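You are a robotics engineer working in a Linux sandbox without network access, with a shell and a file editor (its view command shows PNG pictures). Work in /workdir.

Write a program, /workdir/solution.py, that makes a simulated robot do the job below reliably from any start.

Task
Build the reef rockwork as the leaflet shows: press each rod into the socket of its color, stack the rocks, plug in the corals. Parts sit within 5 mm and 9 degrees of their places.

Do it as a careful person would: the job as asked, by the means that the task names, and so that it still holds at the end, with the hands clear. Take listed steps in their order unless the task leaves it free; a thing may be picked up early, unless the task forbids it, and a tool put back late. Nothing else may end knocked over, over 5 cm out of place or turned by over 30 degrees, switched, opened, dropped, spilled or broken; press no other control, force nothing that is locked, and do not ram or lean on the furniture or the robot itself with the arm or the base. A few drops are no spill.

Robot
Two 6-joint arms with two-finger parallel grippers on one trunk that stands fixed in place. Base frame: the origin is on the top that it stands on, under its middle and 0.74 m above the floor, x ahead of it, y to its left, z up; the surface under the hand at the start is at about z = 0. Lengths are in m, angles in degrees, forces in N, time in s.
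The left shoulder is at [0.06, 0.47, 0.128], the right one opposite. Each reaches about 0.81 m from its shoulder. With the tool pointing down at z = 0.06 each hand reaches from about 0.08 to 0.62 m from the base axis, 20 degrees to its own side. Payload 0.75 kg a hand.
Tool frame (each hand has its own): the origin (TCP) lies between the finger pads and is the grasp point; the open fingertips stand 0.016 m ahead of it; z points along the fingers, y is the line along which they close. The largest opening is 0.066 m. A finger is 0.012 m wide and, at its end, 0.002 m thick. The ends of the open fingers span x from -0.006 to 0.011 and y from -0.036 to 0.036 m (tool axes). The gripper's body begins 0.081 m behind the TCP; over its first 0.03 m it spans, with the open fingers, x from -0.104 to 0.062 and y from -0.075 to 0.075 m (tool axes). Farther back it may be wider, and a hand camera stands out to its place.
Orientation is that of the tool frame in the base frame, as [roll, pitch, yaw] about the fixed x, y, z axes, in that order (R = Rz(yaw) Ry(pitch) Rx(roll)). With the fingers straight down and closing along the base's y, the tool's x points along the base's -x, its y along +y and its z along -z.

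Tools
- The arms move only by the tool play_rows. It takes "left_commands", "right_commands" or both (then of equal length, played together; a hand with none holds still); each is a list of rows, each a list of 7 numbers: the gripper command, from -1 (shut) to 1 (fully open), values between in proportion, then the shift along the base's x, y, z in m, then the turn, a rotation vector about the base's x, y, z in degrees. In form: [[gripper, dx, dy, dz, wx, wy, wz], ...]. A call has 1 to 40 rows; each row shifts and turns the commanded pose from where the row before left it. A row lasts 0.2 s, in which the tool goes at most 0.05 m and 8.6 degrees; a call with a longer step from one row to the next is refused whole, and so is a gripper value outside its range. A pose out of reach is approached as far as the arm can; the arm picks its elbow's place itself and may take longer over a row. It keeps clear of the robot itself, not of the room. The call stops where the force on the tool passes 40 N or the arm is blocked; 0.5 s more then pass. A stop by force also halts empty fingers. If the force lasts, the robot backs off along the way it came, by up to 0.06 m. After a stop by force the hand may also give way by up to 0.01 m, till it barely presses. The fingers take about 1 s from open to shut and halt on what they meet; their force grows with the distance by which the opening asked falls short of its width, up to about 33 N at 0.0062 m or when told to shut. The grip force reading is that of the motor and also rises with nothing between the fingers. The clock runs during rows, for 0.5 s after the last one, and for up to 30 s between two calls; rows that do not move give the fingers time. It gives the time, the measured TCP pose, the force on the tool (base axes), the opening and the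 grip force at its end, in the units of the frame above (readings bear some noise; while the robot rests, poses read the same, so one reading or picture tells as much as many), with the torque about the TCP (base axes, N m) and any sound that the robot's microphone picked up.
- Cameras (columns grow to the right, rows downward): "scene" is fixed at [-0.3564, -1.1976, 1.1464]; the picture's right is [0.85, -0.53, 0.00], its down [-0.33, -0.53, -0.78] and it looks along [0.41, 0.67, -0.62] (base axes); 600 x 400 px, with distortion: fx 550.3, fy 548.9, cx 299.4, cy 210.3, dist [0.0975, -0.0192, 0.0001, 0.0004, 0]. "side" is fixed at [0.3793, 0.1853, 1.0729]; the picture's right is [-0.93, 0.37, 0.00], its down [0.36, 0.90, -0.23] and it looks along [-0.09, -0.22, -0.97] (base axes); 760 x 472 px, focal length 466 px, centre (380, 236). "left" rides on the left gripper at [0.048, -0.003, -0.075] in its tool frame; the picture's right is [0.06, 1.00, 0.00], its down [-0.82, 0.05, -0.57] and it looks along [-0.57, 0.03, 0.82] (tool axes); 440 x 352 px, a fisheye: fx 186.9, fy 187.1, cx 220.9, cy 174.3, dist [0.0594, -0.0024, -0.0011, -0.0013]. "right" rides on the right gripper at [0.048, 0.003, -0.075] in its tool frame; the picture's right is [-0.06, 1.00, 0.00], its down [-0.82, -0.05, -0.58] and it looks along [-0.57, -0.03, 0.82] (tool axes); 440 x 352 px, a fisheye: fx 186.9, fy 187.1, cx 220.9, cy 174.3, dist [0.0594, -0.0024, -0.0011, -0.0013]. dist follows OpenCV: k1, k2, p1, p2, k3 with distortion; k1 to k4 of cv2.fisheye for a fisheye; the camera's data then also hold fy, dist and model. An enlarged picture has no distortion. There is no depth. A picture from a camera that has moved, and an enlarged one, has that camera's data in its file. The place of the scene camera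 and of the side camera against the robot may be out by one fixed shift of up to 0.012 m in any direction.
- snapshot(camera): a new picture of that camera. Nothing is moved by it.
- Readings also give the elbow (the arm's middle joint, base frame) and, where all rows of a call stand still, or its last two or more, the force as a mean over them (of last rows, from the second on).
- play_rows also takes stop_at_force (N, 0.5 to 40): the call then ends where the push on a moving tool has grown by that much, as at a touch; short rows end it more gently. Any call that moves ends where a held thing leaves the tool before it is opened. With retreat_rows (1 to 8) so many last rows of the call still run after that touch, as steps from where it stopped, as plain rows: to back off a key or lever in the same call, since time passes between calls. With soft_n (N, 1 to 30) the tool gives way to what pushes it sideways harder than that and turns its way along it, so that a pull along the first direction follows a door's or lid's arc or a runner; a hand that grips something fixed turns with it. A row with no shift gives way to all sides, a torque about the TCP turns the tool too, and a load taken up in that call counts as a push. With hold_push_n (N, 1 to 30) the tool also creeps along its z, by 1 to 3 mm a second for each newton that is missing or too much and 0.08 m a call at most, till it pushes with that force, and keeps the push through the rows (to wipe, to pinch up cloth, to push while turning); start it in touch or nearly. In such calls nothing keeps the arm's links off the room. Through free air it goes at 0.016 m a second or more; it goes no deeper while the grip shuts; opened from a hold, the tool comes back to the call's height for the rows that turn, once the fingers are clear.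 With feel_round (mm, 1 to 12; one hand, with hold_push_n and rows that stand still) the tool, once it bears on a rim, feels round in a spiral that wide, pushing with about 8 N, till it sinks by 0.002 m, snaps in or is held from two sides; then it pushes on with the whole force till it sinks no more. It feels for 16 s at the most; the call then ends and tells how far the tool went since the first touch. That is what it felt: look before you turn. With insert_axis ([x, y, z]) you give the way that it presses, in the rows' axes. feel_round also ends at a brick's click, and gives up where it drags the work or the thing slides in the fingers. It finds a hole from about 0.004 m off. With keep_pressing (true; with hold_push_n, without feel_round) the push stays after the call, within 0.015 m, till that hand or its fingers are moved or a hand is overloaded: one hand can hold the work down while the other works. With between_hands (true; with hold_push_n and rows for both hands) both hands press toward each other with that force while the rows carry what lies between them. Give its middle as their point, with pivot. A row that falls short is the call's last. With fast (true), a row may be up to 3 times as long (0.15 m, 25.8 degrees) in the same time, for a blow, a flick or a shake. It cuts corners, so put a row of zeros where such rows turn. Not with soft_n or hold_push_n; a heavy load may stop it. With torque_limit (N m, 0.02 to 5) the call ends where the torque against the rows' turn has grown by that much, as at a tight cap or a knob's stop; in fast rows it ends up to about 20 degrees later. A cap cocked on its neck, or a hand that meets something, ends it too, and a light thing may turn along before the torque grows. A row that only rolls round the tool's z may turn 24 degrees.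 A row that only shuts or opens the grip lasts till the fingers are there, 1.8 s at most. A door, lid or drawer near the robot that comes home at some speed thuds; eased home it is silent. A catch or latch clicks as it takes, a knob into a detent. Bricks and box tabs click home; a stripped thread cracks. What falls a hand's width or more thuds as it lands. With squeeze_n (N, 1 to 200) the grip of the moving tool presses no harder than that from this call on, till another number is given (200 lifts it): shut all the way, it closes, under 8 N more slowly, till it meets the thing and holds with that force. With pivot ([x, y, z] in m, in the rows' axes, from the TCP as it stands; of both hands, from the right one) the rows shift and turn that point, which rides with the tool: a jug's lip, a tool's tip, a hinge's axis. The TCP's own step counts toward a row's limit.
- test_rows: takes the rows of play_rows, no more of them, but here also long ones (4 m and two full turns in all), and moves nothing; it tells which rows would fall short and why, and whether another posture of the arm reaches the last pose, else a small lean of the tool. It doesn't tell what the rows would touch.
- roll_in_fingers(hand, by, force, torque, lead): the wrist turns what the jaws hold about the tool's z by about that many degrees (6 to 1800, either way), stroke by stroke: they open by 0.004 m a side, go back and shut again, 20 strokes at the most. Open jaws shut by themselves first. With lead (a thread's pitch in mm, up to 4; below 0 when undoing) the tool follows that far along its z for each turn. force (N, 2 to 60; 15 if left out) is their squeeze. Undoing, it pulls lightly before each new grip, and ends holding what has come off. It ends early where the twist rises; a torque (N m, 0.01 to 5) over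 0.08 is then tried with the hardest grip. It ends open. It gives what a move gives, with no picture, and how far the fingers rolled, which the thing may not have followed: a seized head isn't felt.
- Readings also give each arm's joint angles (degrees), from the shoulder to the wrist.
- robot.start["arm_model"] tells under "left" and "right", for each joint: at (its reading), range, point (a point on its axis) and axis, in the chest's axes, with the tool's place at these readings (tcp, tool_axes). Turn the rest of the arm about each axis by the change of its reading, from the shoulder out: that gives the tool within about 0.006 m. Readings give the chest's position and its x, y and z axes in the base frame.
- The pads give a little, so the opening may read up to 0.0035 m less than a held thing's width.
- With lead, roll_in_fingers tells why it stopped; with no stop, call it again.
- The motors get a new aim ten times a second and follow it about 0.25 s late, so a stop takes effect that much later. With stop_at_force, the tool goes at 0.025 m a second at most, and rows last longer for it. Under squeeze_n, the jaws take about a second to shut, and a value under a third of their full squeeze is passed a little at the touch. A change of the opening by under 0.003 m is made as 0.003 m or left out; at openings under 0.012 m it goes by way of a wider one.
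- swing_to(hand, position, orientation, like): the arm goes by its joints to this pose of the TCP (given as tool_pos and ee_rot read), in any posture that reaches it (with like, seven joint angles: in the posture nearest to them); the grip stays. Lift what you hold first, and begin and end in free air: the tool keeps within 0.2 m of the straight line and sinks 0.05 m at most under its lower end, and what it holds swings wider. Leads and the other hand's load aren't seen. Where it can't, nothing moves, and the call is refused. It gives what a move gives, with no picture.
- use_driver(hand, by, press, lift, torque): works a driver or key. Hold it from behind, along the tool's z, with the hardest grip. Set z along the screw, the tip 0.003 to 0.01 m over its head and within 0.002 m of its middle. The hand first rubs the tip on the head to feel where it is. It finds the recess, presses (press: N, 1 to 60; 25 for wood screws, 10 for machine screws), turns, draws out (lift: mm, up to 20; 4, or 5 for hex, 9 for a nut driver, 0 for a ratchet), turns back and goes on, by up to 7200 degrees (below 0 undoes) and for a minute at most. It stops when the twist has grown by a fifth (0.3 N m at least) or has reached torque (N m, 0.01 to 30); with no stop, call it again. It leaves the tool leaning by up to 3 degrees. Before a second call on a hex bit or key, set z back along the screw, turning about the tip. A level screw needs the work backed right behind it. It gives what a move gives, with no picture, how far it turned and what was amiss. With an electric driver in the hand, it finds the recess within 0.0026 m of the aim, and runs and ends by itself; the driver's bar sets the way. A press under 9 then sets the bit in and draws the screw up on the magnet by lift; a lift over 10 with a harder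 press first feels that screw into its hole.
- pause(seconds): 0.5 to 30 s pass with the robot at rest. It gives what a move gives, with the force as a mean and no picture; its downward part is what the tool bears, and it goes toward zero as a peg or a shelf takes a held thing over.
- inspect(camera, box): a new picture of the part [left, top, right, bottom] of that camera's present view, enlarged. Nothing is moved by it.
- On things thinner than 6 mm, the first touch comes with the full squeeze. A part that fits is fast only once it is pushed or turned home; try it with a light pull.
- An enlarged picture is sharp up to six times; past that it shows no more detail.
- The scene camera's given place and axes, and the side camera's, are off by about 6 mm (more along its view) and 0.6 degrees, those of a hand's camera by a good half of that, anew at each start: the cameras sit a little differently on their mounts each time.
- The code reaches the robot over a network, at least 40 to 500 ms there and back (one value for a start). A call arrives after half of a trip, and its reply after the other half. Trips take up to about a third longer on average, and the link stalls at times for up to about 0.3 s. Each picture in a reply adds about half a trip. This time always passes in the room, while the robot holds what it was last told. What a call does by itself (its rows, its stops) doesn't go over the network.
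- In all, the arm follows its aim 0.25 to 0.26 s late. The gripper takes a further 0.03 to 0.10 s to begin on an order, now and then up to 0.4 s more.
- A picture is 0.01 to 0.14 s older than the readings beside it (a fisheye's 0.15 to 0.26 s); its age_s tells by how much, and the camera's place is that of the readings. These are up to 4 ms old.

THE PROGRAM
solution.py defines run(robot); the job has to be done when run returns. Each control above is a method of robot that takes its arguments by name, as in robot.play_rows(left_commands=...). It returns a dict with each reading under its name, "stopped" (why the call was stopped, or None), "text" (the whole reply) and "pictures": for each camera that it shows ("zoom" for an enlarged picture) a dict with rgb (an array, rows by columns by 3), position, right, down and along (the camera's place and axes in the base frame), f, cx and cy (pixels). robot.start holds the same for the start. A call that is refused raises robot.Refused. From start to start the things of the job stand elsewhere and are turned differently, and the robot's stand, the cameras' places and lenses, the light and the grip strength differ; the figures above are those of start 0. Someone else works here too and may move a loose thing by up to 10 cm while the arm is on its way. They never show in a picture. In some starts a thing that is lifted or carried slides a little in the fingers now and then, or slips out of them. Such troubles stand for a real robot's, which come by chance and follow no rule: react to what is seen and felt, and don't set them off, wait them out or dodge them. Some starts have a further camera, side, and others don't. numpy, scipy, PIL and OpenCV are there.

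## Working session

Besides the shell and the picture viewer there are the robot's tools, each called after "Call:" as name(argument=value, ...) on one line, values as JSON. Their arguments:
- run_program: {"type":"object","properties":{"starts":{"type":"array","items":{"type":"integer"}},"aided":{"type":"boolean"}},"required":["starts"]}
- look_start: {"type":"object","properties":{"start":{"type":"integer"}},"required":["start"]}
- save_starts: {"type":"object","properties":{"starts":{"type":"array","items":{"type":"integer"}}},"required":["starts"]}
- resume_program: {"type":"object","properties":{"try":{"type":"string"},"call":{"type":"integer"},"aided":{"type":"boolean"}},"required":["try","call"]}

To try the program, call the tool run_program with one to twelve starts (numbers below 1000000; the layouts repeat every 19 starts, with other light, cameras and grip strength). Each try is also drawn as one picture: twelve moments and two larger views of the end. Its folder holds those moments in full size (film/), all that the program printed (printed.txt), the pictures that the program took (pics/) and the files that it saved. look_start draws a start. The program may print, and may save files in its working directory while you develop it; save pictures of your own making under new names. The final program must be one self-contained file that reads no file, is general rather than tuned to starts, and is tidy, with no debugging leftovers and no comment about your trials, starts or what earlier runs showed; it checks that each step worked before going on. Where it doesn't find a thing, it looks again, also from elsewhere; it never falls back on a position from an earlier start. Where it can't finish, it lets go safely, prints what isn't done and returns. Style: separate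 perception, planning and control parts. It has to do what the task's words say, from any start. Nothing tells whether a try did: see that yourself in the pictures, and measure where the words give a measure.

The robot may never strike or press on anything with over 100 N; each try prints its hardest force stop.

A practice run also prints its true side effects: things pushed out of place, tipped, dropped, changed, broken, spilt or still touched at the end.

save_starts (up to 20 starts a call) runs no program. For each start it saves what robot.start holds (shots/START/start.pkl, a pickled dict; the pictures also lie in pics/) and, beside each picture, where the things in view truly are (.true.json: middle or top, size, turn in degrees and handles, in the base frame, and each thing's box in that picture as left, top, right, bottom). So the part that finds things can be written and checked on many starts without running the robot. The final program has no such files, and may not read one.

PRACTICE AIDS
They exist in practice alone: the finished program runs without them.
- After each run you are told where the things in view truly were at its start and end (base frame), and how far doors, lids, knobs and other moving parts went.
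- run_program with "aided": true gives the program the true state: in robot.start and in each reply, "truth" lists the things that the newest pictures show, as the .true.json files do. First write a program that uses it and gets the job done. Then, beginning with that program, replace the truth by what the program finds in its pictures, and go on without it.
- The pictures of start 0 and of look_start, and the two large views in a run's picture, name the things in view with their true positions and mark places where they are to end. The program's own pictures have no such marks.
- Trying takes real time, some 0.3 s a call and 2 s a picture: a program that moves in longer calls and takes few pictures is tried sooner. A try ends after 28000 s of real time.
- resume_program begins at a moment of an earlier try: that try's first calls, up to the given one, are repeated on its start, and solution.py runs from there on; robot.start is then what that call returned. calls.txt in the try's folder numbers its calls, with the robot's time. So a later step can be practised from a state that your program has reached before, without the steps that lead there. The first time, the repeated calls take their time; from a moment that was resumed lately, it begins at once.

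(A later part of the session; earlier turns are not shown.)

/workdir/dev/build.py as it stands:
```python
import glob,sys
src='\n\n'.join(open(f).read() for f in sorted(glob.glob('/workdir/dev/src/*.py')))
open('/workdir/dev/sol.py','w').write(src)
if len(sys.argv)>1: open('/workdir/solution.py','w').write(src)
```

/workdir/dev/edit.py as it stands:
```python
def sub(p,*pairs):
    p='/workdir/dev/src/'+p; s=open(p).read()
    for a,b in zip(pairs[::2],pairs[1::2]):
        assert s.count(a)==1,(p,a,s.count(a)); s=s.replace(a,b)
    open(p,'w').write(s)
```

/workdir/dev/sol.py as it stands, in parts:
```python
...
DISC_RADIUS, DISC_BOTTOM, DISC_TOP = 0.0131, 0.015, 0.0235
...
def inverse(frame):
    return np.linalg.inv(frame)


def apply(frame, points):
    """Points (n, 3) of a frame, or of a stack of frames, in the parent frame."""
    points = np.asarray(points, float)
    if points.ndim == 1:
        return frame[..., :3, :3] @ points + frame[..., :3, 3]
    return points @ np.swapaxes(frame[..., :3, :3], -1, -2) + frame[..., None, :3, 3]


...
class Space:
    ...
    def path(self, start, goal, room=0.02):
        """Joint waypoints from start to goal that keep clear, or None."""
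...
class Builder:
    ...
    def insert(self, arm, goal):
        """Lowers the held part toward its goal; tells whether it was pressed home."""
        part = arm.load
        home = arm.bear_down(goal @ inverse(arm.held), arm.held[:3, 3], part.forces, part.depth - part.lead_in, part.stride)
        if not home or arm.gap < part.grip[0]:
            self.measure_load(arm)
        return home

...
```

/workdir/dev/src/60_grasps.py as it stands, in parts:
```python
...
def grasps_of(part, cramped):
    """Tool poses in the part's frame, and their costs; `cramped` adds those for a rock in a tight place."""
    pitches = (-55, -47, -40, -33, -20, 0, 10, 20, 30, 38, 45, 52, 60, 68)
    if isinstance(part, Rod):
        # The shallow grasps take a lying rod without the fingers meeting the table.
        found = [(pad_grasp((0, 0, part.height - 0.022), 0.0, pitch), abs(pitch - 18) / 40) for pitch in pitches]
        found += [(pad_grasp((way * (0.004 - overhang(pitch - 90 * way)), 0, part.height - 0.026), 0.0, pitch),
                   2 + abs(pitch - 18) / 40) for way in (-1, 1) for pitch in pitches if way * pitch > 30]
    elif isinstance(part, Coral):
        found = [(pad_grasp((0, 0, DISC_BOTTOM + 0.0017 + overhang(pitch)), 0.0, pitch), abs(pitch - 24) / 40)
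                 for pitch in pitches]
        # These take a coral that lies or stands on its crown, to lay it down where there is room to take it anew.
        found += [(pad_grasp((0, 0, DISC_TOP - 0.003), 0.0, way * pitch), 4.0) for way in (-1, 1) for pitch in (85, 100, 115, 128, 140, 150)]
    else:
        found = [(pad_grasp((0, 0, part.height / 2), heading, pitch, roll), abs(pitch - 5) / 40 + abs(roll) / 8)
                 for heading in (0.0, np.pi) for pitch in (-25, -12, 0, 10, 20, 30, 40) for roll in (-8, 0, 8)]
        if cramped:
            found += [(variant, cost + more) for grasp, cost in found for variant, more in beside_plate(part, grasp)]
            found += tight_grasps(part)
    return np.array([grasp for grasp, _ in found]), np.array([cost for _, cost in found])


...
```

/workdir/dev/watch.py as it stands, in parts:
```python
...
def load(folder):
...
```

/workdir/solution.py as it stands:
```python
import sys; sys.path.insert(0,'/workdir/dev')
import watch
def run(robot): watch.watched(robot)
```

Call:
run_program(starts=[1032,1041,1042,1043,1036,1033,1034,1035], aided=true)

```text
start 1032: the program ran to its end; ended at 1154 s after 632 calls; force stops 0; side effects: none; picture: runs/038_start1032/film.png
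truly, at the start (base frame, m): rock base plate middle [0.276, 0.09, 0.009], turned 160.0 degrees; white rock middle [0.166, -0.141, 0.021], turned -14.0 degrees; beige rock middle [0.207, -0.378, 0.021], turned -89.0 degrees; purple rock middle [0.226, -0.464, 0.025], turned -172.0 degrees; pink rock middle [0.402, 0.264, 0.016], turned -136.0 degrees; grey rock middle [0.405, 0.425, 0.018], turned 105.0 degrees; long arch rock middle [0.289, 0.405, 0.015], turned -90.0 degrees; teal staghorn coral middle [0.438, -0.106, 0.028], turned -163.0 degrees; orange polyp coral middle [0.415, -0.23, 0.019], turned 161.0 degrees; green brain coral middle [0.123, -0.343, 0.022], turned -112.0 degrees; orange rod middle [0.178, 0.31, 0.06], turned -120.0 degrees; yellow rod middle [0.15, 0.263, 0.044], turned -120.0 degrees; green rod middle [0.205, 0.358, 0.051], turned -120.0 degrees; frag holder middle [0.35, -0.253, 0.014], turned -119.0 degrees; rod holder middle [0.178, 0.31, 0.014], turned -120.0 degrees; leaflet middle [0.621, 0.018, 0.133], turned -100.0 degrees
truly, at the end (base frame, m): rock base plate middle [0.275, 0.088, 0.009], turned 161.0 degrees; white rock middle [0.364, 0.058, 0.039], turned 161.0 degrees; beige rock middle [0.26, 0.093, 0.039], turned 160.0 degrees; purple rock middle [0.176, 0.122, 0.043], turned 160.0 degrees; pink rock middle [0.362, 0.056, 0.106], turned 162.0 degrees; grey rock middle [0.176, 0.121, 0.086], turned 159.0 degrees; long arch rock middle [0.311, 0.075, 0.075], turned -19.0 degrees; teal staghorn coral middle [0.363, 0.057, 0.135], turned -109.0 degrees; orange polyp coral middle [0.259, 0.092, 0.096], turned -95.0 degrees; green brain coral middle [0.176, 0.121, 0.111], turned 63.0 degrees; orange rod middle [0.364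, 0.056, 0.056], turned -122.0 degrees; yellow rod middle [0.26, 0.093, 0.04], turned -110.0 degrees; green rod middle [0.175, 0.122, 0.047], turned -146.0 degrees; rod holder middle [0.177, 0.31, 0.014], turned -120.0 degrees; frag holder middle [0.35, -0.253, 0.014], turned -119.0 degrees
196 white rock: it has moved
632 The rockwork is built.
calls 632 real 1781 cpu 119

start 1041: the program ran to its end; ended at 1102 s after 632 calls; force stops 0; side effects: none; picture: runs/038_start1041/film.png
truly, at the start (base frame, m): rock base plate middle [0.162, 0.079, 0.009], turned -81.0 degrees; white rock middle [0.449, -0.271, 0.021], turned 67.0 degrees; beige rock middle [0.053, -0.234, 0.021], turned 176.0 degrees; purple rock middle [0.221, -0.342, 0.025], turned 81.0 degrees; pink rock middle [0.482, 0.316, 0.016], turned -176.0 degrees; grey rock middle [0.022, 0.202, 0.018], turned -161.0 degrees; long arch rock middle [0.286, 0.328, 0.015], turned -89.0 degrees; teal staghorn coral middle [0.256, -0.25, 0.028], turned -79.0 degrees; orange polyp coral middle [0.348, 0.127, 0.019], turned 139.0 degrees; green brain coral middle [0.364, -0.097, 0.022], turned -176.0 degrees; orange rod middle [0.21, 0.375, 0.06], turned -88.0 degrees; yellow rod middle [0.212, 0.32, 0.044], turned -88.0 degrees; green rod middle [0.208, 0.43, 0.051], turned -88.0 degrees; frag holder middle [0.343, -0.196, 0.014], turned -93.0 degrees; leaflet middle [0.567, 0.037, 0.133], turned -101.0 degrees; rod holder middle [0.21, 0.375, 0.014], turned -88.0 degrees
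truly, at the end (base frame, m): rock base plate middle [0.162, 0.079, 0.009], turned -81.0 degrees; white rock middle [0.147, 0.171, 0.039], turned -82.0 degrees; beige rock middle [0.163, 0.063, 0.039], turned -81.0 degrees; purple rock middle [0.178, -0.025, 0.043], turned -81.0 degrees; pink rock middle [0.149, 0.171, 0.106], turned -82.0 degrees; grey rock middle [0.178, -0.024, 0.086], turned -81.0 degrees; long arch rock middle [0.156, 0.119, 0.075], turned -81.0 degrees; teal staghorn coral middle [0.148, 0.172, 0.135], turned -168.0 degrees; orange polyp coral middle [0.165, 0.065, 0.094], turned 142.0 degrees; green brain coral middle [0.177, -0.025, 0.111], turned 172.0 degrees; orange rod middle [0.147, 0.173, 0.056], turned -123.0 degrees; yellow rod middle [0.164, 0.064, 0.04], turned -113.0 degrees; green rod middle [0.177, -0.025, 0.047], turned -156.0 degrees; rod holder middle [0.209, 0.381, 0.014], turned -88.0 degrees; frag holder middle [0.343, -0.196, 0.014], turned -93.0 degrees
632 The rockwork is built.
calls 632 real 1701 cpu 125

start 1042: the program ran to its end; ended at 1302 s after 684 calls; force stops 0; side effects: none; picture: runs/038_start1042/film.png
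truly, at the start (base frame, m): rock base plate middle [0.243, 0.173, 0.009], turned -170.0 degrees; white rock middle [0.316, -0.084, 0.021], turned 32.0 degrees; beige rock middle [0.455, -0.254, 0.021], turned 82.0 degrees; purple rock middle [0.19, -0.224, 0.025], turned -59.0 degrees; pink rock middle [0.434, 0.403, 0.016], turned 11.0 degrees; grey rock middle [0.024, 0.249, 0.018], turned -127.0 degrees; long arch rock middle [0.317, 0.423, 0.015], turned 98.0 degrees; teal staghorn coral middle [0.139, -0.36, 0.028], turned 144.0 degrees; orange polyp coral middle [0.442, 0.021, 0.019], turned 112.0 degrees; green brain coral middle [0.286, 0.035, 0.022], turned 47.0 degrees; orange rod middle [0.212, 0.372, 0.06], turned -87.0 degrees; yellow rod middle [0.215, 0.317, 0.044], turned -87.0 degrees; green rod middle [0.209, 0.427, 0.051], turned -87.0 degrees; rod holder middle [0.212, 0.372, 0.014], turned -87.0 degrees; frag holder middle [0.33, -0.24, 0.014], turned -90.0 degrees
truly, at the end (base frame, m): rock base plate middle [0.243, 0.173, 0.009], turned -170.0 degrees; white rock middle [0.337, 0.19, 0.039], turned -169.0 degrees; beige rock middle [0.228, 0.171, 0.039], turned -170.0 degrees; purple rock middle [0.139, 0.155, 0.043], turned -169.0 degrees; pink rock middle [0.336, 0.189, 0.106], turned -170.0 degrees; grey rock middle [0.14, 0.154, 0.086], turned -170.0 degrees; long arch rock middle [0.281, 0.179, 0.075], turned -170.0 degrees; teal staghorn coral middle [0.337, 0.189, 0.135], turned -53.0 degrees; orange polyp coral middle [0.227, 0.169, 0.094], turned 100.0 degrees; green brain coral middle [0.14, 0.155, 0.111], turned 25.0 degrees; orange rod middle [0.336, 0.189, 0.056], turned -100.0 degrees; yellow rod middle [0.228, 0.17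, 0.04], turned -106.0 degrees; green rod middle [0.139, 0.155, 0.047], turned -151.0 degrees; rod holder middle [0.211, 0.377, 0.014], turned -86.0 degrees; frag holder middle [0.33, -0.24, 0.014], turned -90.0 degrees
684 The rockwork is built.
calls 684 real 1984 cpu 155

start 1043: the program ran to its end; ended at 996 s after 584 calls; force stops 0; side effects: none; picture: runs/038_start1043/film.png
truly, at the start (base frame, m): rock base plate middle [0.195, 0.068, 0.009], turned 75.0 degrees; white rock middle [0.069, -0.201, 0.021], turned -95.0 degrees; beige rock middle [0.434, -0.306, 0.021], turned -8.0 degrees; purple rock middle [0.371, -0.418, 0.025], turned -31.0 degrees; pink rock middle [0.408, 0.244, 0.016], turned -173.0 degrees; grey rock middle [0.04, 0.252, 0.018], turned -37.0 degrees; long arch rock middle [0.353, 0.457, 0.015], turned 111.0 degrees; teal staghorn coral middle [0.409, -0.065, 0.028], turned 172.0 degrees; orange polyp coral middle [0.352, 0.057, 0.019], turned 44.0 degrees; green brain coral middle [0.25, -0.242, 0.032], turned -80.0 degrees; orange rod middle [0.228, 0.403, 0.06], turned -100.0 degrees; yellow rod middle [0.219, 0.349, 0.044], turned -100.0 degrees; green rod middle [0.237, 0.457, 0.051], turned -100.0 degrees; frag holder middle [0.23, -0.207, 0.014], turned -103.0 degrees; leaflet middle [0.578, 0.031, 0.133], turned -90.0 degrees; rod holder middle [0.228, 0.403, 0.014], turned -100.0 degrees
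truly, at the end (base frame, m): rock base plate middle [0.195, 0.068, 0.009], turned 75.0 degrees; white rock middle [0.172, -0.024, 0.039], turned 76.0 degrees; beige rock middle [0.2, 0.084, 0.039], turned 75.0 degrees; purple rock middle [0.22, 0.17, 0.043], turned 76.0 degrees; pink rock middle [0.17, -0.023, 0.106], turned 77.0 degrees; grey rock middle [0.22, 0.17, 0.086], turned 76.0 degrees; long arch rock middle [0.184, 0.028, 0.075], turned 75.0 degrees; teal staghorn coral middle [0.17, -0.023, 0.135], turned -155.0 degrees; orange polyp coral middle [0.198, 0.081, 0.094], turned 18.0 degrees; green brain coral middle [0.221, 0.17, 0.111], turned -170.0 degrees; orange rod middle [0.171, -0.024, 0.056], turned -152.0 degrees; green rod middle [0.222, 0.17, 0.047], turned -163.0 degrees; rod holder middle [0.226, 0.4, 0.014], turned -100.0 degrees; frag holder middle [0.23, -0.207, 0.014], turned -103.0 degrees
584 The rockwork is built.
calls 584 real 1549 cpu 115

start 1036: the program ran to its end; ended at 973 s after 588 calls; force stops 0; side effects: none; picture: runs/038_start1036/film.png
truly, at the start (base frame, m): rock base plate middle [0.244, 0.05, 0.009], turned -89.0 degrees; white rock middle [0.4, -0.047, 0.021], turned 76.0 degrees; beige rock middle [0.432, -0.228, 0.021], turned -180.0 degrees; purple rock middle [0.075, -0.229, 0.025], turned -126.0 degrees; pink rock middle [0.464, 0.437, 0.016], turned 18.0 degrees; grey rock middle [0.356, 0.451, 0.018], turned -21.0 degrees; long arch rock middle [0.351, 0.304, 0.015], turned -28.0 degrees; teal staghorn coral middle [0.295, -0.388, 0.028], turned -110.0 degrees; orange polyp coral middle [0.233, -0.373, 0.019], turned 28.0 degrees; green brain coral middle [0.117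, -0.006, 0.022], turned 113.0 degrees; orange rod middle [0.113, 0.265, 0.06], turned -98.0 degrees; yellow rod middle [0.104, 0.21, 0.044], turned -98.0 degrees; green rod middle [0.121, 0.319, 0.051], turned -98.0 degrees; rod holder middle [0.113, 0.265, 0.014], turned -98.0 degrees; frag holder middle [0.33, -0.24, 0.014], turned -90.0 degrees; leaflet middle [0.569, 0.166, 0.133], turned -95.0 degrees
truly, at the end (base frame, m): rock base plate middle [0.244, 0.05, 0.009], turned -89.0 degrees; white rock middle [0.241, 0.145, 0.039], turned -89.0 degrees; beige rock middle [0.243, 0.035, 0.039], turned -88.0 degrees; purple rock middle [0.247, -0.054, 0.043], turned -88.0 degrees; pink rock middle [0.242, 0.145, 0.106], turned -89.0 degrees; grey rock middle [0.247, -0.055, 0.086], turned -89.0 degrees; long arch rock middle [0.242, 0.089, 0.075], turned -89.0 degrees; teal staghorn coral middle [0.241, 0.145, 0.135], turned 60.0 degrees; orange polyp coral middle [0.243, 0.034, 0.095], turned 71.0 degrees; green brain coral middle [0.246, -0.055, 0.111], turned 85.0 degrees; orange rod middle [0.242, 0.145, 0.056], turned -75.0 degrees; yellow rod middle [0.244, 0.035, 0.04], turned -90.0 degrees; green rod middle [0.246, -0.055, 0.047], turned -94.0 degrees; frag holder middle [0.33, -0.24, 0.014], turned -90.0 degrees; rod holder middle [0.112, 0.266, 0.014], turned -98.0 degrees
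588 The rockwork is built.
calls 588 real 1543 cpu 121

start 1033: the program ran to its end; ended at 1430 s after 827 calls; force stops 0; side effects: none; picture: runs/038_start1033/film.png
truly, at the start (base frame, m): rock base plate middle [0.29, 0.071, 0.009], turned 111.0 degrees; white rock middle [0.252, -0.401, 0.021], turned 180.0 degrees; beige rock middle [0.011, -0.266, 0.021], turned 71.0 degrees; purple rock middle [0.158, -0.213, 0.025], turned -149.0 degrees; pink rock middle [0.535, 0.326, 0.016], turned -125.0 degrees; grey rock middle [0.043, 0.195, 0.018], turned 135.0 degrees; long arch rock middle [0.346, 0.347, 0.015], turned -107.0 degrees; teal staghorn coral middle [0.351, -0.135, 0.028], turned -93.0 degrees; orange polyp coral middle [0.434, 0.137, 0.019], turned -59.0 degrees; green brain coral middle [0.401, -0.299, 0.022], turned -176.0 degrees; orange rod middle [0.22, 0.349, 0.06], turned -81.0 degrees; yellow rod middle [0.228, 0.295, 0.044], turned -81.0 degrees; green rod middle [0.211, 0.403, 0.051], turned -81.0 degrees; frag holder middle [0.33, -0.24, 0.014], turned -90.0 degrees; leaflet middle [0.592, 0.033, 0.133], turned -92.0 degrees; rod holder middle [0.22, 0.349, 0.014], turned -81.0 degrees
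truly, at the end (base frame, m): rock base plate middle [0.29, 0.071, 0.009], turned 111.0 degrees; white rock middle [0.326, -0.018, 0.039], turned 109.0 degrees; beige rock middle [0.285, 0.086, 0.039], turned 113.0 degrees; purple rock middle [0.251, 0.167, 0.043], turned 111.0 degrees; pink rock middle [0.323, -0.016, 0.106], turned 111.0 degrees; grey rock middle [0.251, 0.169, 0.086], turned 114.0 degrees; long arch rock middle [0.304, 0.035, 0.075], turned -69.0 degrees; teal staghorn coral middle [0.324, -0.017, 0.135], turned -98.0 degrees; orange polyp coral middle [0.285, 0.087, 0.094], turned -71.0 degrees; green brain coral middle [0.252, 0.17, 0.111], turned 89.0 degrees; orange rod middle [0.324, -0.018, 0.056], turned -114.0 degrees; yellow rod middle [0.284, 0.085, 0.04], turned -100.0 degrees; green rod middle [0.252, 0.169, 0.047], turned -119.0 degrees; rod holder middle [0.217, 0.351, 0.014], turned -83.0 degrees; frag holder middle [0.33, -0.24, 0.014], turned -90.0 degrees
412 pink rock: it slipped out of the fingers
457 pink rock: it has moved
484 pink rock: it slipped out of the fingers
827 The rockwork is built.
calls 827 real 2077 cpu 163

start 1034: the program ran to its end; ended at 1023 s after 618 calls; force stops 0; side effects: none; picture: runs/038_start1034/film.png
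truly, at the start (base frame, m): rock base plate middle [0.248, 0.071, 0.009], turned -91.0 degrees; white rock middle [0.384, -0.082, 0.021], turned 150.0 degrees; beige rock middle [0.189, -0.208, 0.021], turned -5.0 degrees; purple rock middle [0.365, -0.374, 0.025], turned -167.0 degrees; pink rock middle [0.386, 0.055, 0.016], turned -125.0 degrees; grey rock middle [0.404, 0.459, 0.018], turned 79.0 degrees; long arch rock middle [0.318, 0.406, 0.015], turned -82.0 degrees; teal staghorn coral middle [0.233, -0.121, 0.028], turned -88.0 degrees; orange polyp coral middle [0.184, -0.379, 0.019], turned 2.0 degrees; green brain coral middle [0.108, -0.249, 0.022], turned -179.0 degrees; orange rod middle [0.222, 0.408, 0.06], turned -82.0 degrees; yellow rod middle [0.231, 0.353, 0.044], turned -82.0 degrees; green rod middle [0.214, 0.462, 0.051], turned -82.0 degrees; frag holder middle [0.33, -0.24, 0.014], turned -90.0 degrees; rod holder middle [0.222, 0.408, 0.014], turned -82.0 degrees; leaflet middle [0.605, 0.077, 0.133], turned -77.0 degrees
truly, at the end (base frame, m): rock base plate middle [0.247, 0.072, 0.009], turned -91.0 degrees; white rock middle [0.248, 0.167, 0.039], turned -90.0 degrees; beige rock middle [0.245, 0.056, 0.039], turned -91.0 degrees; purple rock middle [0.246, -0.031, 0.043], turned -92.0 degrees; pink rock middle [0.251, 0.167, 0.106], turned -91.0 degrees; grey rock middle [0.247, -0.032, 0.086], turned -92.0 degrees; long arch rock middle [0.249, 0.112, 0.075], turned -91.0 degrees; teal staghorn coral middle [0.25, 0.168, 0.135], turned -141.0 degrees; orange polyp coral middle [0.248, 0.057, 0.094], turned -103.0 degrees; green brain coral middle [0.246, -0.033, 0.111], turned 179.0 degrees; orange rod middle [0.249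, 0.167, 0.056], turned -134.0 degrees; yellow rod middle [0.247, 0.057, 0.04], turned -107.0 degrees; green rod middle [0.245, -0.033, 0.047], turned -149.0 degrees; rod holder middle [0.222, 0.409, 0.014], turned -82.0 degrees; frag holder middle [0.33, -0.24, 0.014], turned -90.0 degrees
251 beige rock: it has moved
618 The rockwork is built.
calls 618 real 1545 cpu 115

start 1035: the program ran to its end; ended at 961 s after 587 calls; force stops 0; side effects: none; picture: runs/038_start1035/film.png
truly, at the start (base frame, m): rock base plate middle [0.255, -0.033, 0.009], turned -170.0 degrees; white rock middle [0.094, -0.291, 0.021], turned 139.0 degrees; beige rock middle [0.228, -0.305, 0.021], turned 56.0 degrees; purple rock middle [0.307, -0.192, 0.025], turned 89.0 degrees; pink rock middle [0.452, 0.156, 0.016], turned 87.0 degrees; grey rock middle [0.206, 0.122, 0.018], turned -153.0 degrees; long arch rock middle [0.316, 0.258, 0.015], turned 67.0 degrees; teal staghorn coral middle [0.394, -0.321, 0.028], turned 108.0 degrees; orange polyp coral middle [0.371, -0.457, 0.019], turned -40.0 degrees; green brain coral middle [0.267, -0.418, 0.022], turned 132.0 degrees; orange rod middle [0.156, 0.284, 0.06], turned -85.0 degrees; yellow rod middle [0.161, 0.229, 0.044], turned -85.0 degrees; green rod middle [0.151, 0.339, 0.051], turned -85.0 degrees; frag holder middle [0.33, -0.34, 0.014], turned -90.0 degrees; rod holder middle [0.156, 0.284, 0.014], turned -85.0 degrees; leaflet middle [0.608, -0.015, 0.133], turned -89.0 degrees
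truly, at the end (base frame, m): rock base plate middle [0.255, -0.033, 0.009], turned -170.0 degrees; white rock middle [0.349, -0.015, 0.039], turned -169.0 degrees; beige rock middle [0.24, -0.036, 0.039], turned -170.0 degrees; purple rock middle [0.152, -0.05, 0.043], turned -169.0 degrees; pink rock middle [0.348, -0.017, 0.106], turned -169.0 degrees; grey rock middle [0.152, -0.052, 0.086], turned -171.0 degrees; long arch rock middle [0.294, -0.026, 0.075], turned -170.0 degrees; teal staghorn coral middle [0.349, -0.016, 0.135], turned 177.0 degrees; orange polyp coral middle [0.24, -0.035, 0.094], turned 56.0 degrees; green brain coral middle [0.151, -0.051, 0.111], turned -153.0 degrees; orange rod middle [0.349, -0.017, 0.056], turned -81.0 degrees; yellow rod middle [0.24, -0.035, 0.04], turned -81.0 degrees; green rod middle [0.152, -0.051, 0.047], turned -122.0 degrees; frag holder middle [0.33, -0.34, 0.014], turned -90.0 degrees; rod holder middle [0.156, 0.284, 0.014], turned -85.0 degrees
587 The rockwork is built.
calls 587 real 1508 cpu 113
```

```bash
cd /workdir; python3 - <<'E'
import re,glob
for f in sorted(glob.glob('runs/03[78]*/trace.txt')):
    cur=None; last=None; out=[]
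    L=open(f).read().split('\n')
    ends={}
    for l in L:
        m=re.search(r'END (\w+) \w+ coral \[(.*)\] t(\d+)',l)
        if m: ends[m.group(1)]=m.group(2).split()[2]+'/t'+m.group(3)
    for l in L:
        m=re.search(r'== (\w+) \w+ coral',l)
        if m: cur=m.group(1)
        elif '==' in l: cur=None
        if cur and ' down ' in l: last=re.findall(r'(\d+):(-?\d+)\(\S+ \S+ (\S+)\)',l)
        if cur and ' check ' in l:
            if float(ends[cur].split('/')[0])>0.9 or f.endswith('1035/trace.txt'): print(f[14:18],cur,'END',ends[cur],l[10:34],' '.join('%s:%s@%s'%x for x in last))
E
grep -A14 "== orange polyp" runs/038_start1032/trace.txt | cut -c1-420
```

```text
1019 teal END 1.5/t2  check True 0.4 1.3 1.0  0:1@20.5 5:4@10.5 0:2@10.5 5:10@10.3 10:13@9.4 10:14@9.0 15:15@2.1 10:15@2.1 15:17@2.1 20:21@1.9 25:27@1.8 27:30@1.7 0:-1@2.0
1019 orange END 1./t1  check True 0.9 -0.0 0.5 0:1@18.0 0:2@14.9 0:1@11.2 0:5@8.7 0:7@8.7 5:9@8.1 10:14@7.1 10:14@5.7 10:15@5.6 15:15@0.7 10:14@0.2 15:20@-0.2 20:23@-0.2 25:28@-0.2 0:-1@-0.3
1020 green END 1.5/t1  check True 0.9 1.4 0.9  0:-0@15.3 0:2@11.8 0:6@11.1 5:10@8.9 5:10@5.5 0:9@5.4 5:10@2.9 5:15@2.8 10:19@2.6 15:24@2.4 19:30@2.6 0:0@2.8
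1025 orange END 1./t2  check True 0.3 0.0 0.3  0:1@19.7 0:1@17.1 0:1@14.3 0:1@12.5 0:1@12.3 5:6@8.5 0:3@8.5 5:8@6.6 5:8@4.7 5:6@3.1 5:7@2.0 5:7@1.0 5:12@-0.2 5:11@-0.2 10:14@-0.2 15:23@-0.3 20:24@-0.3 25:30@-0.4 0:0@-0.2
1032 orange END 2./t2  check True 0.8 1.3 0.3  0:1@11.9 0:1@9.2 0:2@7.6 0:3@7.2 5:5@6.5 10:12@3.3 5:9@2.4 5:9@2.3 10:9@-0.9 5:6@-1.4 10:15@-2.1 15:15@-2.2 20:21@-2.3 25:28@-2.4 0:4@-1.8
1035 teal END 0.5/t0  check True 0.7 0.3 0.7  0:2@16.7 0:1@15.0 0:1@12.3 0:1@11.3 0:1@11.1 5:10@10.2 5:8@9.8 10:12@5.9 5:9@5.4 10:12@3.6 10:13@3.4 15:16@0.4 15:21@0.1 20:23@-0.0 25:28@-0.0 0:0@-0.2
1035 orange END 0./t0  check True 1.1 -0.8 0.5 0:0@15.7 0:1@14.1 0:1@11.8 0:1@9.8 0:5@9.1 5:11@8.2 5:9@8.2 10:13@7.2 10:14@6.9 15:13@1.6 10:13@-0.1 10:16@-0.5 15:18@-0.6 20:23@-1.6 20:23@-1.6 25:26@-1.5 28:31@-1.6 0:-1@-1.7
1035 green END 0.5/t0  check True 0.5 0.3 0.3  0:1@14.1 0:2@11.5 0:9@9.8 0:11@9.1 5:10@7.7 5:12@6.5 5:12@6.0 10:13@1.8 5:13@0.7 5:14@0.7 10:19@0.7 15:21@0.6 20:28@0.4 0:2@0.4
1036 orange END 1./t1  check True 0.6 0.1 0.7  0:1@17.6 0:0@16.6 0:1@15.7 0:1@14.5 0:0@14.3 5:3@9.9 0:1@7.8 0:4@7.2 5:9@6.2 5:11@5.4 10:11@1.9 5:10@1.1 10:12@-1.8 10:12@-1.9 15:18@-2.1 20:26@-2.2 23:26@-2.2 26:26@-2.5 28:28@-2.6 0:1@-1.9
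 511  940 == orange polyp coral real 1341
 511  940  carry right pitch 20 roll 0  1s
 516  952  track orange polyp coral a0.94 s1.00 n162 d [-0.6 -0.7  0.2] err [-4.7 -1.3  0.2] tilt 0/0 [141, 142]
 516  952  track holder a1.00 s0.44 n103 d [-0.7 -0.9  0.4]  [141, 142]
 516  952  carry right pitch 20 roll 0  1s
 519  957  close a0.95 s1.00 n80 d [ 0.5 -0.3 -1. ] err [-4.2 -1.6 -0.8] tilt 0/0 143
 521  961  settle [0.8 0.1 0.9]
 526  968  SLID
 526  968  held a1.00 s0.45 n40 gap 24.0 d [-0.6  0.2  3.2] [-1.6  0.7  0.6] err [-2.2 -3.1 -3.9] tilt 2/2 144
 530  977  plate a0.76 s0.13 n171 err [-2.2 -0.9  0. ] tilt 0/0 yaw -0 [145, 146]
 530  977  built long arch rock a0.79 s0.49 n163 d [ 0.  -0.2  0. ] err [-2.2 -1.1  0.3] tilt 0/0 yaw 0 [145, 146]
 533  980  held a0.95 s0.46 n41 gap 24.0 d [ 0.2 -0.   0. ] [-0.   0.2 -0. ] err [-0.6  1.6 -3.6] tilt 1/1 148
 536  987  settle [-0.5  0.5 -1.3]
 551 1008  down [-0.5  0.5 17.7] 0:1(1.0 -0.7 11.9) 0:1(0.5 0.1 9.2) 0:2(0.5 0.3 7.6) 0:3(0.5 0.6 7.2) 5:5(0.5 0.8 6.5) 10:12(0.2 0.5 3.3) 5:9(0.5 1.0 2.4) 5:9(0.6 1.0 2.3) 10:9(0.5 0.8 -0.9) 5:6(0.5 0.8 -1.4) 10:15(0.5 1.2 -2.1) 15:15(0.4 1.2 -2.2) 20:21(0.3 1.1 -2.3) 25:28(0.1 1.0 -2.4) 0:4(1.0 1.7 -1.8)
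 557 1016  plugged orange polyp coral a0.73 s0.87 n153 d [-0.6 -0.5  1.3] err [-1.9 -0.9 -0.7] tilt 0/2 [149, 150]
```

```bash
cd /workdir/dev; cat > /tmp/cm.py <<'E'
import sys; sys.path.insert(0,'/workdir/dev')
from watch import *
import re,glob
for f in sorted(glob.glob('/workdir/runs/'+sys.argv[1])):
    L=pickle.load(open(f+'/log.pkl','rb')); T=open(f+'/trace.txt').read()
    o=[]
    for name in ('teal staghorn coral','orange polyp coral','green brain coral'):
        R=[r for r in L['fits'] if r['name']==name and r['kind']=='held']
        if not R: continue
        r=R[-1]; v=L['views'][r['views'][0]]; h=inverse(v.tool)@r['fit'].frame
        first=[x for x in R if x['n']>r['n']-14][0]
        def m(h):
            tips=apply(inverse(h),[(-0.001,0,0.016),(0.009,0,0.016)]); return (tips[:,2].min()-DISC_BOTTOM)*1e3
        pitch=np.degrees(np.arctan2(-inverse(h)[2,0],-inverse(h)[2,2]))
        end=re.search('END '+name+r' \[(.*)\] t(\d+)',T)
        o.append('p%3.0f grasp %4.1f seen %4.1f END %4s'%(pitch,m(first['guess']),m(h),end.group(1).split()[2]))
    print(f[-4:],' | '.join(o))
E
python3 /tmp/cm.py '03[78]*'
```

```text
1014 p 21 grasp  2.0 seen  1.8 END  0.5 | p 20 grasp  0.5 seen  0.9 END   0. | p 39 grasp  2.1 seen  1.8 END  0.5
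1018 p 46 grasp  2.0 seen  1.4 END  0.5 | p 20 grasp  2.4 seen  2.4 END   0. | p 13 grasp  1.0 seen  3.6 END  0.5
1019 p 38 grasp -0.3 seen -0.9 END  1.5 | p 20 grasp  0.9 seen  1.0 END   1. | p 20 grasp  0.8 seen -0.5 END  0.5
1020 p 30 grasp  1.2 seen  0.5 END  0.5 | p 21 grasp  1.7 seen  3.9 END   0. | p 21 grasp -0.2 seen -1.3 END  1.5
1025 p 30 grasp  1.5 seen  0.6 END  0.5 | p 10 grasp  0.6 seen  0.8 END   1. | p 21 grasp  1.7 seen  4.5 END  0.5
1026 p 20 grasp  1.0 seen  1.0 END  0.5 | p 20 grasp  2.1 seen  1.5 END   0. | p 68 grasp  4.1 seen  5.3 END  0.5
1032 p 31 grasp  2.1 seen  1.4 END  0.5 | p 21 grasp -0.3 seen  2.5 END   2. | p-24 grasp  5.1 seen  5.2 END  0.5
1033 p 20 grasp  2.8 seen  2.5 END  0.5 | p 20 grasp  2.3 seen  1.5 END   0. | p 38 grasp  1.6 seen  0.6 END  0.5
1034 p 38 grasp  1.5 seen  0.6 END  0.5 | p 31 grasp  1.7 seen  1.4 END   0. | p 11 grasp  2.6 seen  2.5 END  0.5
1035 p 21 grasp  1.5 seen  0.9 END  0.5 | p 20 grasp  2.1 seen  2.3 END   0. | p 10 grasp  1.4 seen  1.2 END  0.5
1036 p 31 grasp  1.1 seen  0.8 END  0.5 | p 11 grasp  1.0 seen  2.7 END   1. | p 19 grasp  2.6 seen  6.0 END  0.5
1041 p 38 grasp  1.4 seen  0.8 END  0.5 | p -3 grasp  4.2 seen  4.0 END   0. | p 20 grasp  0.8 seen  0.5 END  0.5
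1042 p 53 grasp  1.1 seen -0.1 END  0.5 | p 12 grasp  3.5 seen  3.3 END   0. | p 20 grasp  1.9 seen  1.6 END  0.5
1043 p 20 grasp  1.2 seen  0.4 END  0.5 | p 21 grasp  1.0 seen  1.2 END   0. | p 38 grasp  1.9 seen  1.3 END  0.5
```

```bash
cd /workdir/dev; python3 - <<'E'
from edit import sub
sub('60_grasps.py','DISC_BOTTOM + 0.0017 + overhang','DISC_BOTTOM + 0.0032 + overhang')
E
python3 build.py; awk '$1>=396 && $1<=560' ../runs/038_start1033/trace.txt | grep -v "track holder\|track plate\|settle" | cut -c1-140; python3 - <<'E'
import pickle
C=pickle.load(open(f'../runs/038_start1033/log.pkl','rb'))['calls']
for n,kw,o in C:
    if 407<=n<=412 or 478<=n<=484:
        k=[x for x in kw if 'commands' in x][0]; s=k.split('_')[0]
        print(n,k[:5],len(kw[k]),'g%.1f'%kw[k][0][0],'gap %.1f F%.0f ft%s'%(o[s+'_finger_gap']*1e3,o[s+'_gripper_force'],[round(x) for x in o[s+'_ft_force']]),o.get('heard'),o[s+'_tool_pos'])
E
```

```text
 397  679  track pink rock a0.97 s1.00 n276 d [ 0.8 -0.2  0.9] err [-2.7  4.   0.9] tilt 0/0 yaw 0 [110, 111]
 397  679  carry left pitch -0 roll 0  0s
 399  681  close a0.98 s1.00 n138 d [0.1 0.5 0.3] err [-2.6  4.4  1.2] tilt 1/0 yaw 0 112
 406  693  held a0.32 s0.79 n109 gap 43.7 d [ 1.4  5.9 -0.4] [ 0.3 -0.3  1. ] err [ 13.1 -14.3  44.5] tilt 1/0 yaw 1 113
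 407  697 !! stopped in row 1 (left hand): the held thing left the tool; the commanded pose is now the measured one ['stopped in row 1 (left
 409  706  plate a0.85 s0.17 n85 err [-1.5  1.8  0. ] tilt 0/0 yaw 0 [114]
 409  706  built orange rod a1.00 s0.35 n33 d [ 0.  -0.1  0.1] err [-1.1  2.1  0.1] tilt 0/0 [114]
 412  708 PRINT pink rock: it slipped out of the fingers
 416  716 == pink rock real 946
 449  769 locate pink rock a0.92 s0.84 n462 err [-3.2  4.4  3.1] tilt 0/0 yaw -0 2s 
 449  769  built pink rock a0.07 s0.20 n394 d [ 7.1 -4.7  7.8] err [-183.  -367.7   97.8] tilt 0/0 yaw -126 [117, 118, 119, 120, 121, 122, 1
 449  769  carry left pitch 10 roll 0  0s
 454  784 ** moved pink rock [0.513, 0.347, 0.016] -127.0 0 -> [0.576, 0.335, 0.016] -125.0 0
 455  784  track pink rock a0.48 s1.00 n276 d [ 1.1 -1.2 -0.2] err [-65.2  15.1  -0.2] tilt 0/0 yaw -1 [133, 134]
 455  784 locate pink rock a0.51 s0.95 n263 err [-2.8  4.5  0.5] tilt 0/0 yaw 0 6s [133, 134]
 455  784  carry left pitch 10 roll 0  0s
 457  794  close a0.00 s1.00 n138 d [0. 0. 0.] err [-65.2  15.1  -0.2] tilt 0/0 yaw -1 135
 457  794 PRINT pink rock: it has moved
 460  800 == pink rock real 1063
 460  800  carry left pitch 10 roll -8  0s
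 464  806  track pink rock a0.04 s1.00 n276 d [ 9.2 10.6  1. ] err [-55.9  25.8   1. ] tilt 0/0 yaw -14 [136, 137]
 464  806 locate pink rock a0.96 s0.84 n232 err [-3.2  4.3  1.6] tilt 0/0 yaw -1 1s [136, 137]
 464  806  carry left pitch 10 roll 0  0s
 468  815  track pink rock a0.98 s1.00 n276 d [-0.2 -0.1  1.1] err [-3.5  4.2  1.1] tilt 1/0 yaw -0 [138, 139]
 468  815  carry left pitch 10 roll 0  0s
 470  819  close a0.93 s1.00 n138 d [ 0.3  0.2 -0.3] err [-3.2  4.4  0.8] tilt 1/0 yaw 1 140
 478  831  held a0.92 s0.72 n99 gap 46.9 d [0.4 0.4 0.3] [-0.1 -0.7  0.3] err [-2.5  5.2  1.1] tilt 1/1 yaw 0 141
 479  837 !! stopped in row 7 (left hand): the held thing left the tool; the commanded pose is now the measured one ['heard: thud', 'stopped
 481  843  plate a1.00 s0.18 n87 err [-1.4  2.   0. ] tilt 0/0 yaw 0 [142]
 481  843  built orange rod a1.00 s0.39 n35 d [-0.  -0.1  0.2] err [-1.4  2.2  0.2] tilt 0/0 [142]
 484  846 PRINT pink rock: it slipped out of the fingers
 488  854 == pink rock real 1143
 521  904 locate pink rock a0.93 s0.86 n476 err [-2.5  2.   1.8] tilt 175/180 yaw 1 2s 
 521  904  built pink rock a0.06 s0.28 n563 d [ 8.1 -4.6  4.2] err [-159.2 -479.3   94.2] tilt 0/180 yaw -107 [145, 146, 147, 148, 149, 150,
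 521  904  carry left pitch -136 roll 4 STOP [320. -80.] 4s
 527  928  track pink rock a0.93 s1.00 n276 d [ 1.1 -0.4 -1.1] err [-1.9  2.2  0.6] tilt 178/180 yaw 1 [161, 162]
 527  928  carry left pitch -136 roll 2 STOP [320. -80.] 4s
 529  934  close a0.94 s1.00 n110 d [-0.1 -0.4 -0.4] err [-1.8  2.1  0.2] tilt 179/180 yaw -1 163
 537  947  held a0.93 s0.54 n59 gap 47.4 d [0.8 1.2 1.4] [ 0.7  0.9 -0.3] err [-3.1  1.2 -0.4] tilt 179/180 yaw -2 164
 540  959  held a0.97 s0.53 n58 gap 47.4 d [0.8 1.2 1.6] [ 0.6  1.1 -0.4] err [-0.5  1.1  0.1] tilt 32/33 yaw 2 165
 542  963  close a0.87 s0.74 n102 d [-0.5  0.9  0.6] err [-2.7  1.4  0.1] tilt 33/33 yaw 1 166
 552  980  held a0.98 s0.60 n66 gap 51.7 d [0.4 0.  0.8] [-0.3 -0.1 -0.3] err [-2.9  0.5  1.9] tilt 33/33 yaw 1 167
 555  995  held a0.84 s0.53 n58 gap 47.8 d [-0.6 -1.   1.4] [-1.1  1.5  0.2] err [-4.4  5.1  1.4] tilt 2/4 yaw -8 168
407 left_ 26 g-1.0 gap 0.0 F25 ft[0, 0, -3] None [0.5345, 0.3284, 0.0741]
408 left_ 27 g-1.0 gap 0.0 F25 ft[-1, 3, -2] None [0.2495, -0.0662, 0.1561]
410 left_ 4 g-1.0 gap 0.0 F26 ft[-4, 7, -3] None [0.3188, -0.0222, 0.1443]
479 left_ 25 g-1.0 gap 3.1 F0 ft[-3, 0, -2] thud [0.5387, 0.3465, 0.2041]
480 left_ 26 g-1.0 gap 0.0 F26 ft[3, -7, 0] None [0.2708, -0.055, 0.1451]
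482 left_ 5 g-1.0 gap 0.0 F26 ft[-4, 6, -2] None [0.3241, -0.0176, 0.151]
```

```bash
cd /workdir/dev; cat src/00_head.py src/40_plate.py; cut -c1-130 src/10_kit.py | grep -v '^        "[0-9a-f]\{40,\}'; cat build.py
```

```text
"""Builds the reef rockwork: rods into their sockets, rocks onto the rods, corals into the rocks."""

import itertools
import time
from dataclasses import dataclass, replace
from functools import cached_property, lru_cache

import cv2
import numpy as np
from scipy.interpolate import CubicSpline
from scipy.ndimage import gaussian_filter1d, uniform_filter1d
from scipy.optimize import least_squares
from scipy.spatial.transform import Rotation
# =============================================================================
# Perception: the plate's rings, and the arms' calibration against them
# =============================================================================

def ring_spots(view, colour):
    """Points at the plate's height where the picture shows a ring-sized spot of this colour."""
    mask = ((likeness(view.tones, colour) > 0.5) & (view.clear > 0)).astype(np.uint8)
    spots = []
    for outline in cv2.findContours(mask, cv2.RETR_EXTERNAL, cv2.CHAIN_APPROX_NONE)[0]:
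        if len(outline) >= 8:
            points = view.on_level(outline[:, 0] + 0.5, PLATE_SIZE[2])
            radii = norm(points - points.mean(axis=0))
            if 0.6 < radii.mean() / RING_RADIUS < 1.5 and radii.std() < 0.25 * radii.mean():
                spots.append(points.mean(axis=0))
    return spots


def find_rings(view):
    """The three rings' places, if the picture shows them in a row at the right distances."""
    best, found = 0.02, None
    for spots in itertools.product(*(ring_spots(view, colour) for colour in SOCKET_X)):
        misfit = norm(apply(plate_through(np.array(spots)), SOCKETS) - spots).max()
        if misfit < best:
            best, found = misfit, np.array(spots)
    return found


def plate_through(rings):
    yaw = heading_of(rings[-1] - rings[0])
    return flat_pose(*(rings.mean(axis=0) - about(2, yaw) @ SOCKETS.mean(axis=0))[:2], yaw)


def ring_contour(frame, centre, colour, eye):
    return Contour(*rim_contour(frame, centre, RING_RADIUS, eye), coloured(colour), 0.0002, 0.004)


def ring_contours(colour):
    return lambda frame, eye: [ring_contour(frame, np.zeros(3), colour, eye)]


def ring_sightings(view, rings):
    """For each ring that is seen well near its expected place: the view, its number and its direction."""
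    sightings = []
    for index, colour in enumerate(SOCKET_X if rings is not None else ()):
        if view.shows(view.project(rings[None, None, index])).all():
            fit = fit_pose(ring_contours(colour), [view], pose(rings[index]), (0.01, 0.01, 0.01, 0, 0, 0), (0.004, 0.004, 0.002))
            if fit.agreement > 0.7 and fit.seen > 0.7:
                sightings.append((view, index, unit(apply(inverse(view.camera), fit.frame[:3, 3]))))
    return sightings


ERROR_SPREADS = np.r_[rad([1.0, 1.0, 1.0, 3.0, 3.0, 4.0]), 0.003, 0.003, 0.004, rad([0.35] * 3), 0.003, 0.003, 0.0015, rad([0.2] * 2)]


def calibrate(models, sightings, plate):
    """Finds both arms' errors and the plate's pose; returns that and each sighting's miss, in its spreads."""
    groups = []
    for model in models:
        views, indices, rays = zip(*(sighting for sighting in sightings if sighting[0].model is model))
        spreads = np.array([max(0.0004, 0.45 * view.grain(plate[:3, 3])) for view in views])
        groups.append((np.array([view.motors for view in views]), np.array(indices), np.array(rays), spreads))

    def misses(state):
        sockets, result = apply(flat_pose(*state[-3:]), SOCKETS), []
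        for model, errors, (motors, indices, rays, spreads) in zip(models, np.split(state[:-3], 2), groups):
            cameras = model.camera(motors, errors)
            local = np.einsum("nji,nj->ni", cameras[:, :3, :3], sockets[indices] - cameras[:, :3, 3])
            result.append(np.cross(local, rays) / spreads[:, None])
        return np.vstack(result)

    state = np.r_[models[0].errors, models[1].errors, plate[:2, 3], heading_of(plate[:3, 0])]
    state = least_squares(lambda x: np.r_[misses(x).ravel(), x[:-3] / np.tile(ERROR_SPREADS, 2)],
                          state, loss="soft_l1", x_scale="jac").x
    models[0].errors, models[1].errors = np.split(state[:-3], 2)
    return flat_pose(*state[-3:]), norm(misses(state))


def calibrate_on_views(models, views, survey, plate):
    """Calibrates on the views that show all three rings, then on every ring in sight, also in the survey.

    Returns the plate's pose, or None if the views are too few or disagree. The last view is
    to be the first arm's again: it tells whether the plate has stayed in its place.
    """
    for pictures, expected, least in ((views, find_rings, 9), (survey + views, lambda _: apply(plate, SOCKETS), 20)):
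        sightings = [sighting for view in pictures for sighting in ring_sightings(view, expected(view))]
        if min(sum(view.model is model for view, _, _ in sightings) for model in models) < least:
            return None
        plate, misses = calibrate(models, sightings, plate)
    last = [miss for miss, (view, _, _) in zip(misses, sightings) if view is views[-1]]
    return plate if np.percentile(misses, 85) < 3 and min(last, default=np.inf) < 3 else None
# =============================================================================
# The kit and the gripper (lengths in m)
# =============================================================================

FULL_GAP = 0.066
PLATE_SIZE = (0.31, 0.12, 0.018)
HOLDER_SIZE = (0.17, 0.06, 0.01)
COLLAR_X, COLLAR_TOP = (-0.055, 0.0, 0.055), 0.028
LEAFLET_SIZE = (0.42, 0.193, 0.265)
SOCKET_X = {"orange": -0.095, "yellow": 0.015, "green": 0.105}
SOCKETS = np.array([(x, 0.0, PLATE_SIZE[2]) for x in SOCKET_X.values()])
SOCKET_DEPTH = 0.012
RING_RADIUS = 0.0131
ROD_RADIUS = 0.005
HOLE_RADIUS = 0.0063
ROCK_BEVEL = 0.0015  # a rock's edges show this much lower than its faces
DISC_RADIUS, DISC_BOTTOM, DISC_TOP = 0.0131, 0.015, 0.0235

# Colours as log(red / green), log(blue / green) and log brightness over that of the table.
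TONES = {
    "table": (-0.196, -0.124, 0.0), "wood": (0.11, -0.21, 0.4), "plug": (0.04, -0.03, 0.3),
    "plate": (-0.02, 0.02, -0.2), "white": (0.0, -0.04, 0.6), "beige": (0.12, -0.29, 0.25),
    "purple": (0.27, 0.46, -0.1), "pink": (0.34, 0.13, 0.25), "grey": (-0.04, 0.05, -0.05),
    "orange": (0.68, -0.72, -0.05), "yellow": (0.12, -1.0, 0.0), "green": (-0.66, -0.75, -0.2),
    "teal": (-0.95, -0.03, -0.35)}

# Each rock's outline at six levels: 32 radii round it, in 1/200 of its half size (hexadecimal).
ROCK_LEVELS = (0.0, 0.14, 0.36, 0.62, 0.85, 1.0)
ROCK_OUTLINES = {
    "white rock":
    "beige rock":
    "purple rock":
    "long arch rock":
    "pink rock":
    "grey rock":
import glob,sys
src='\n\n'.join(open(f).read() for f in sorted(glob.glob('/workdir/dev/src/*.py')))
open('/workdir/dev/sol.py','w').write(src)
if len(sys.argv)>1: open('/workdir/solution.py','w').write(src)
```

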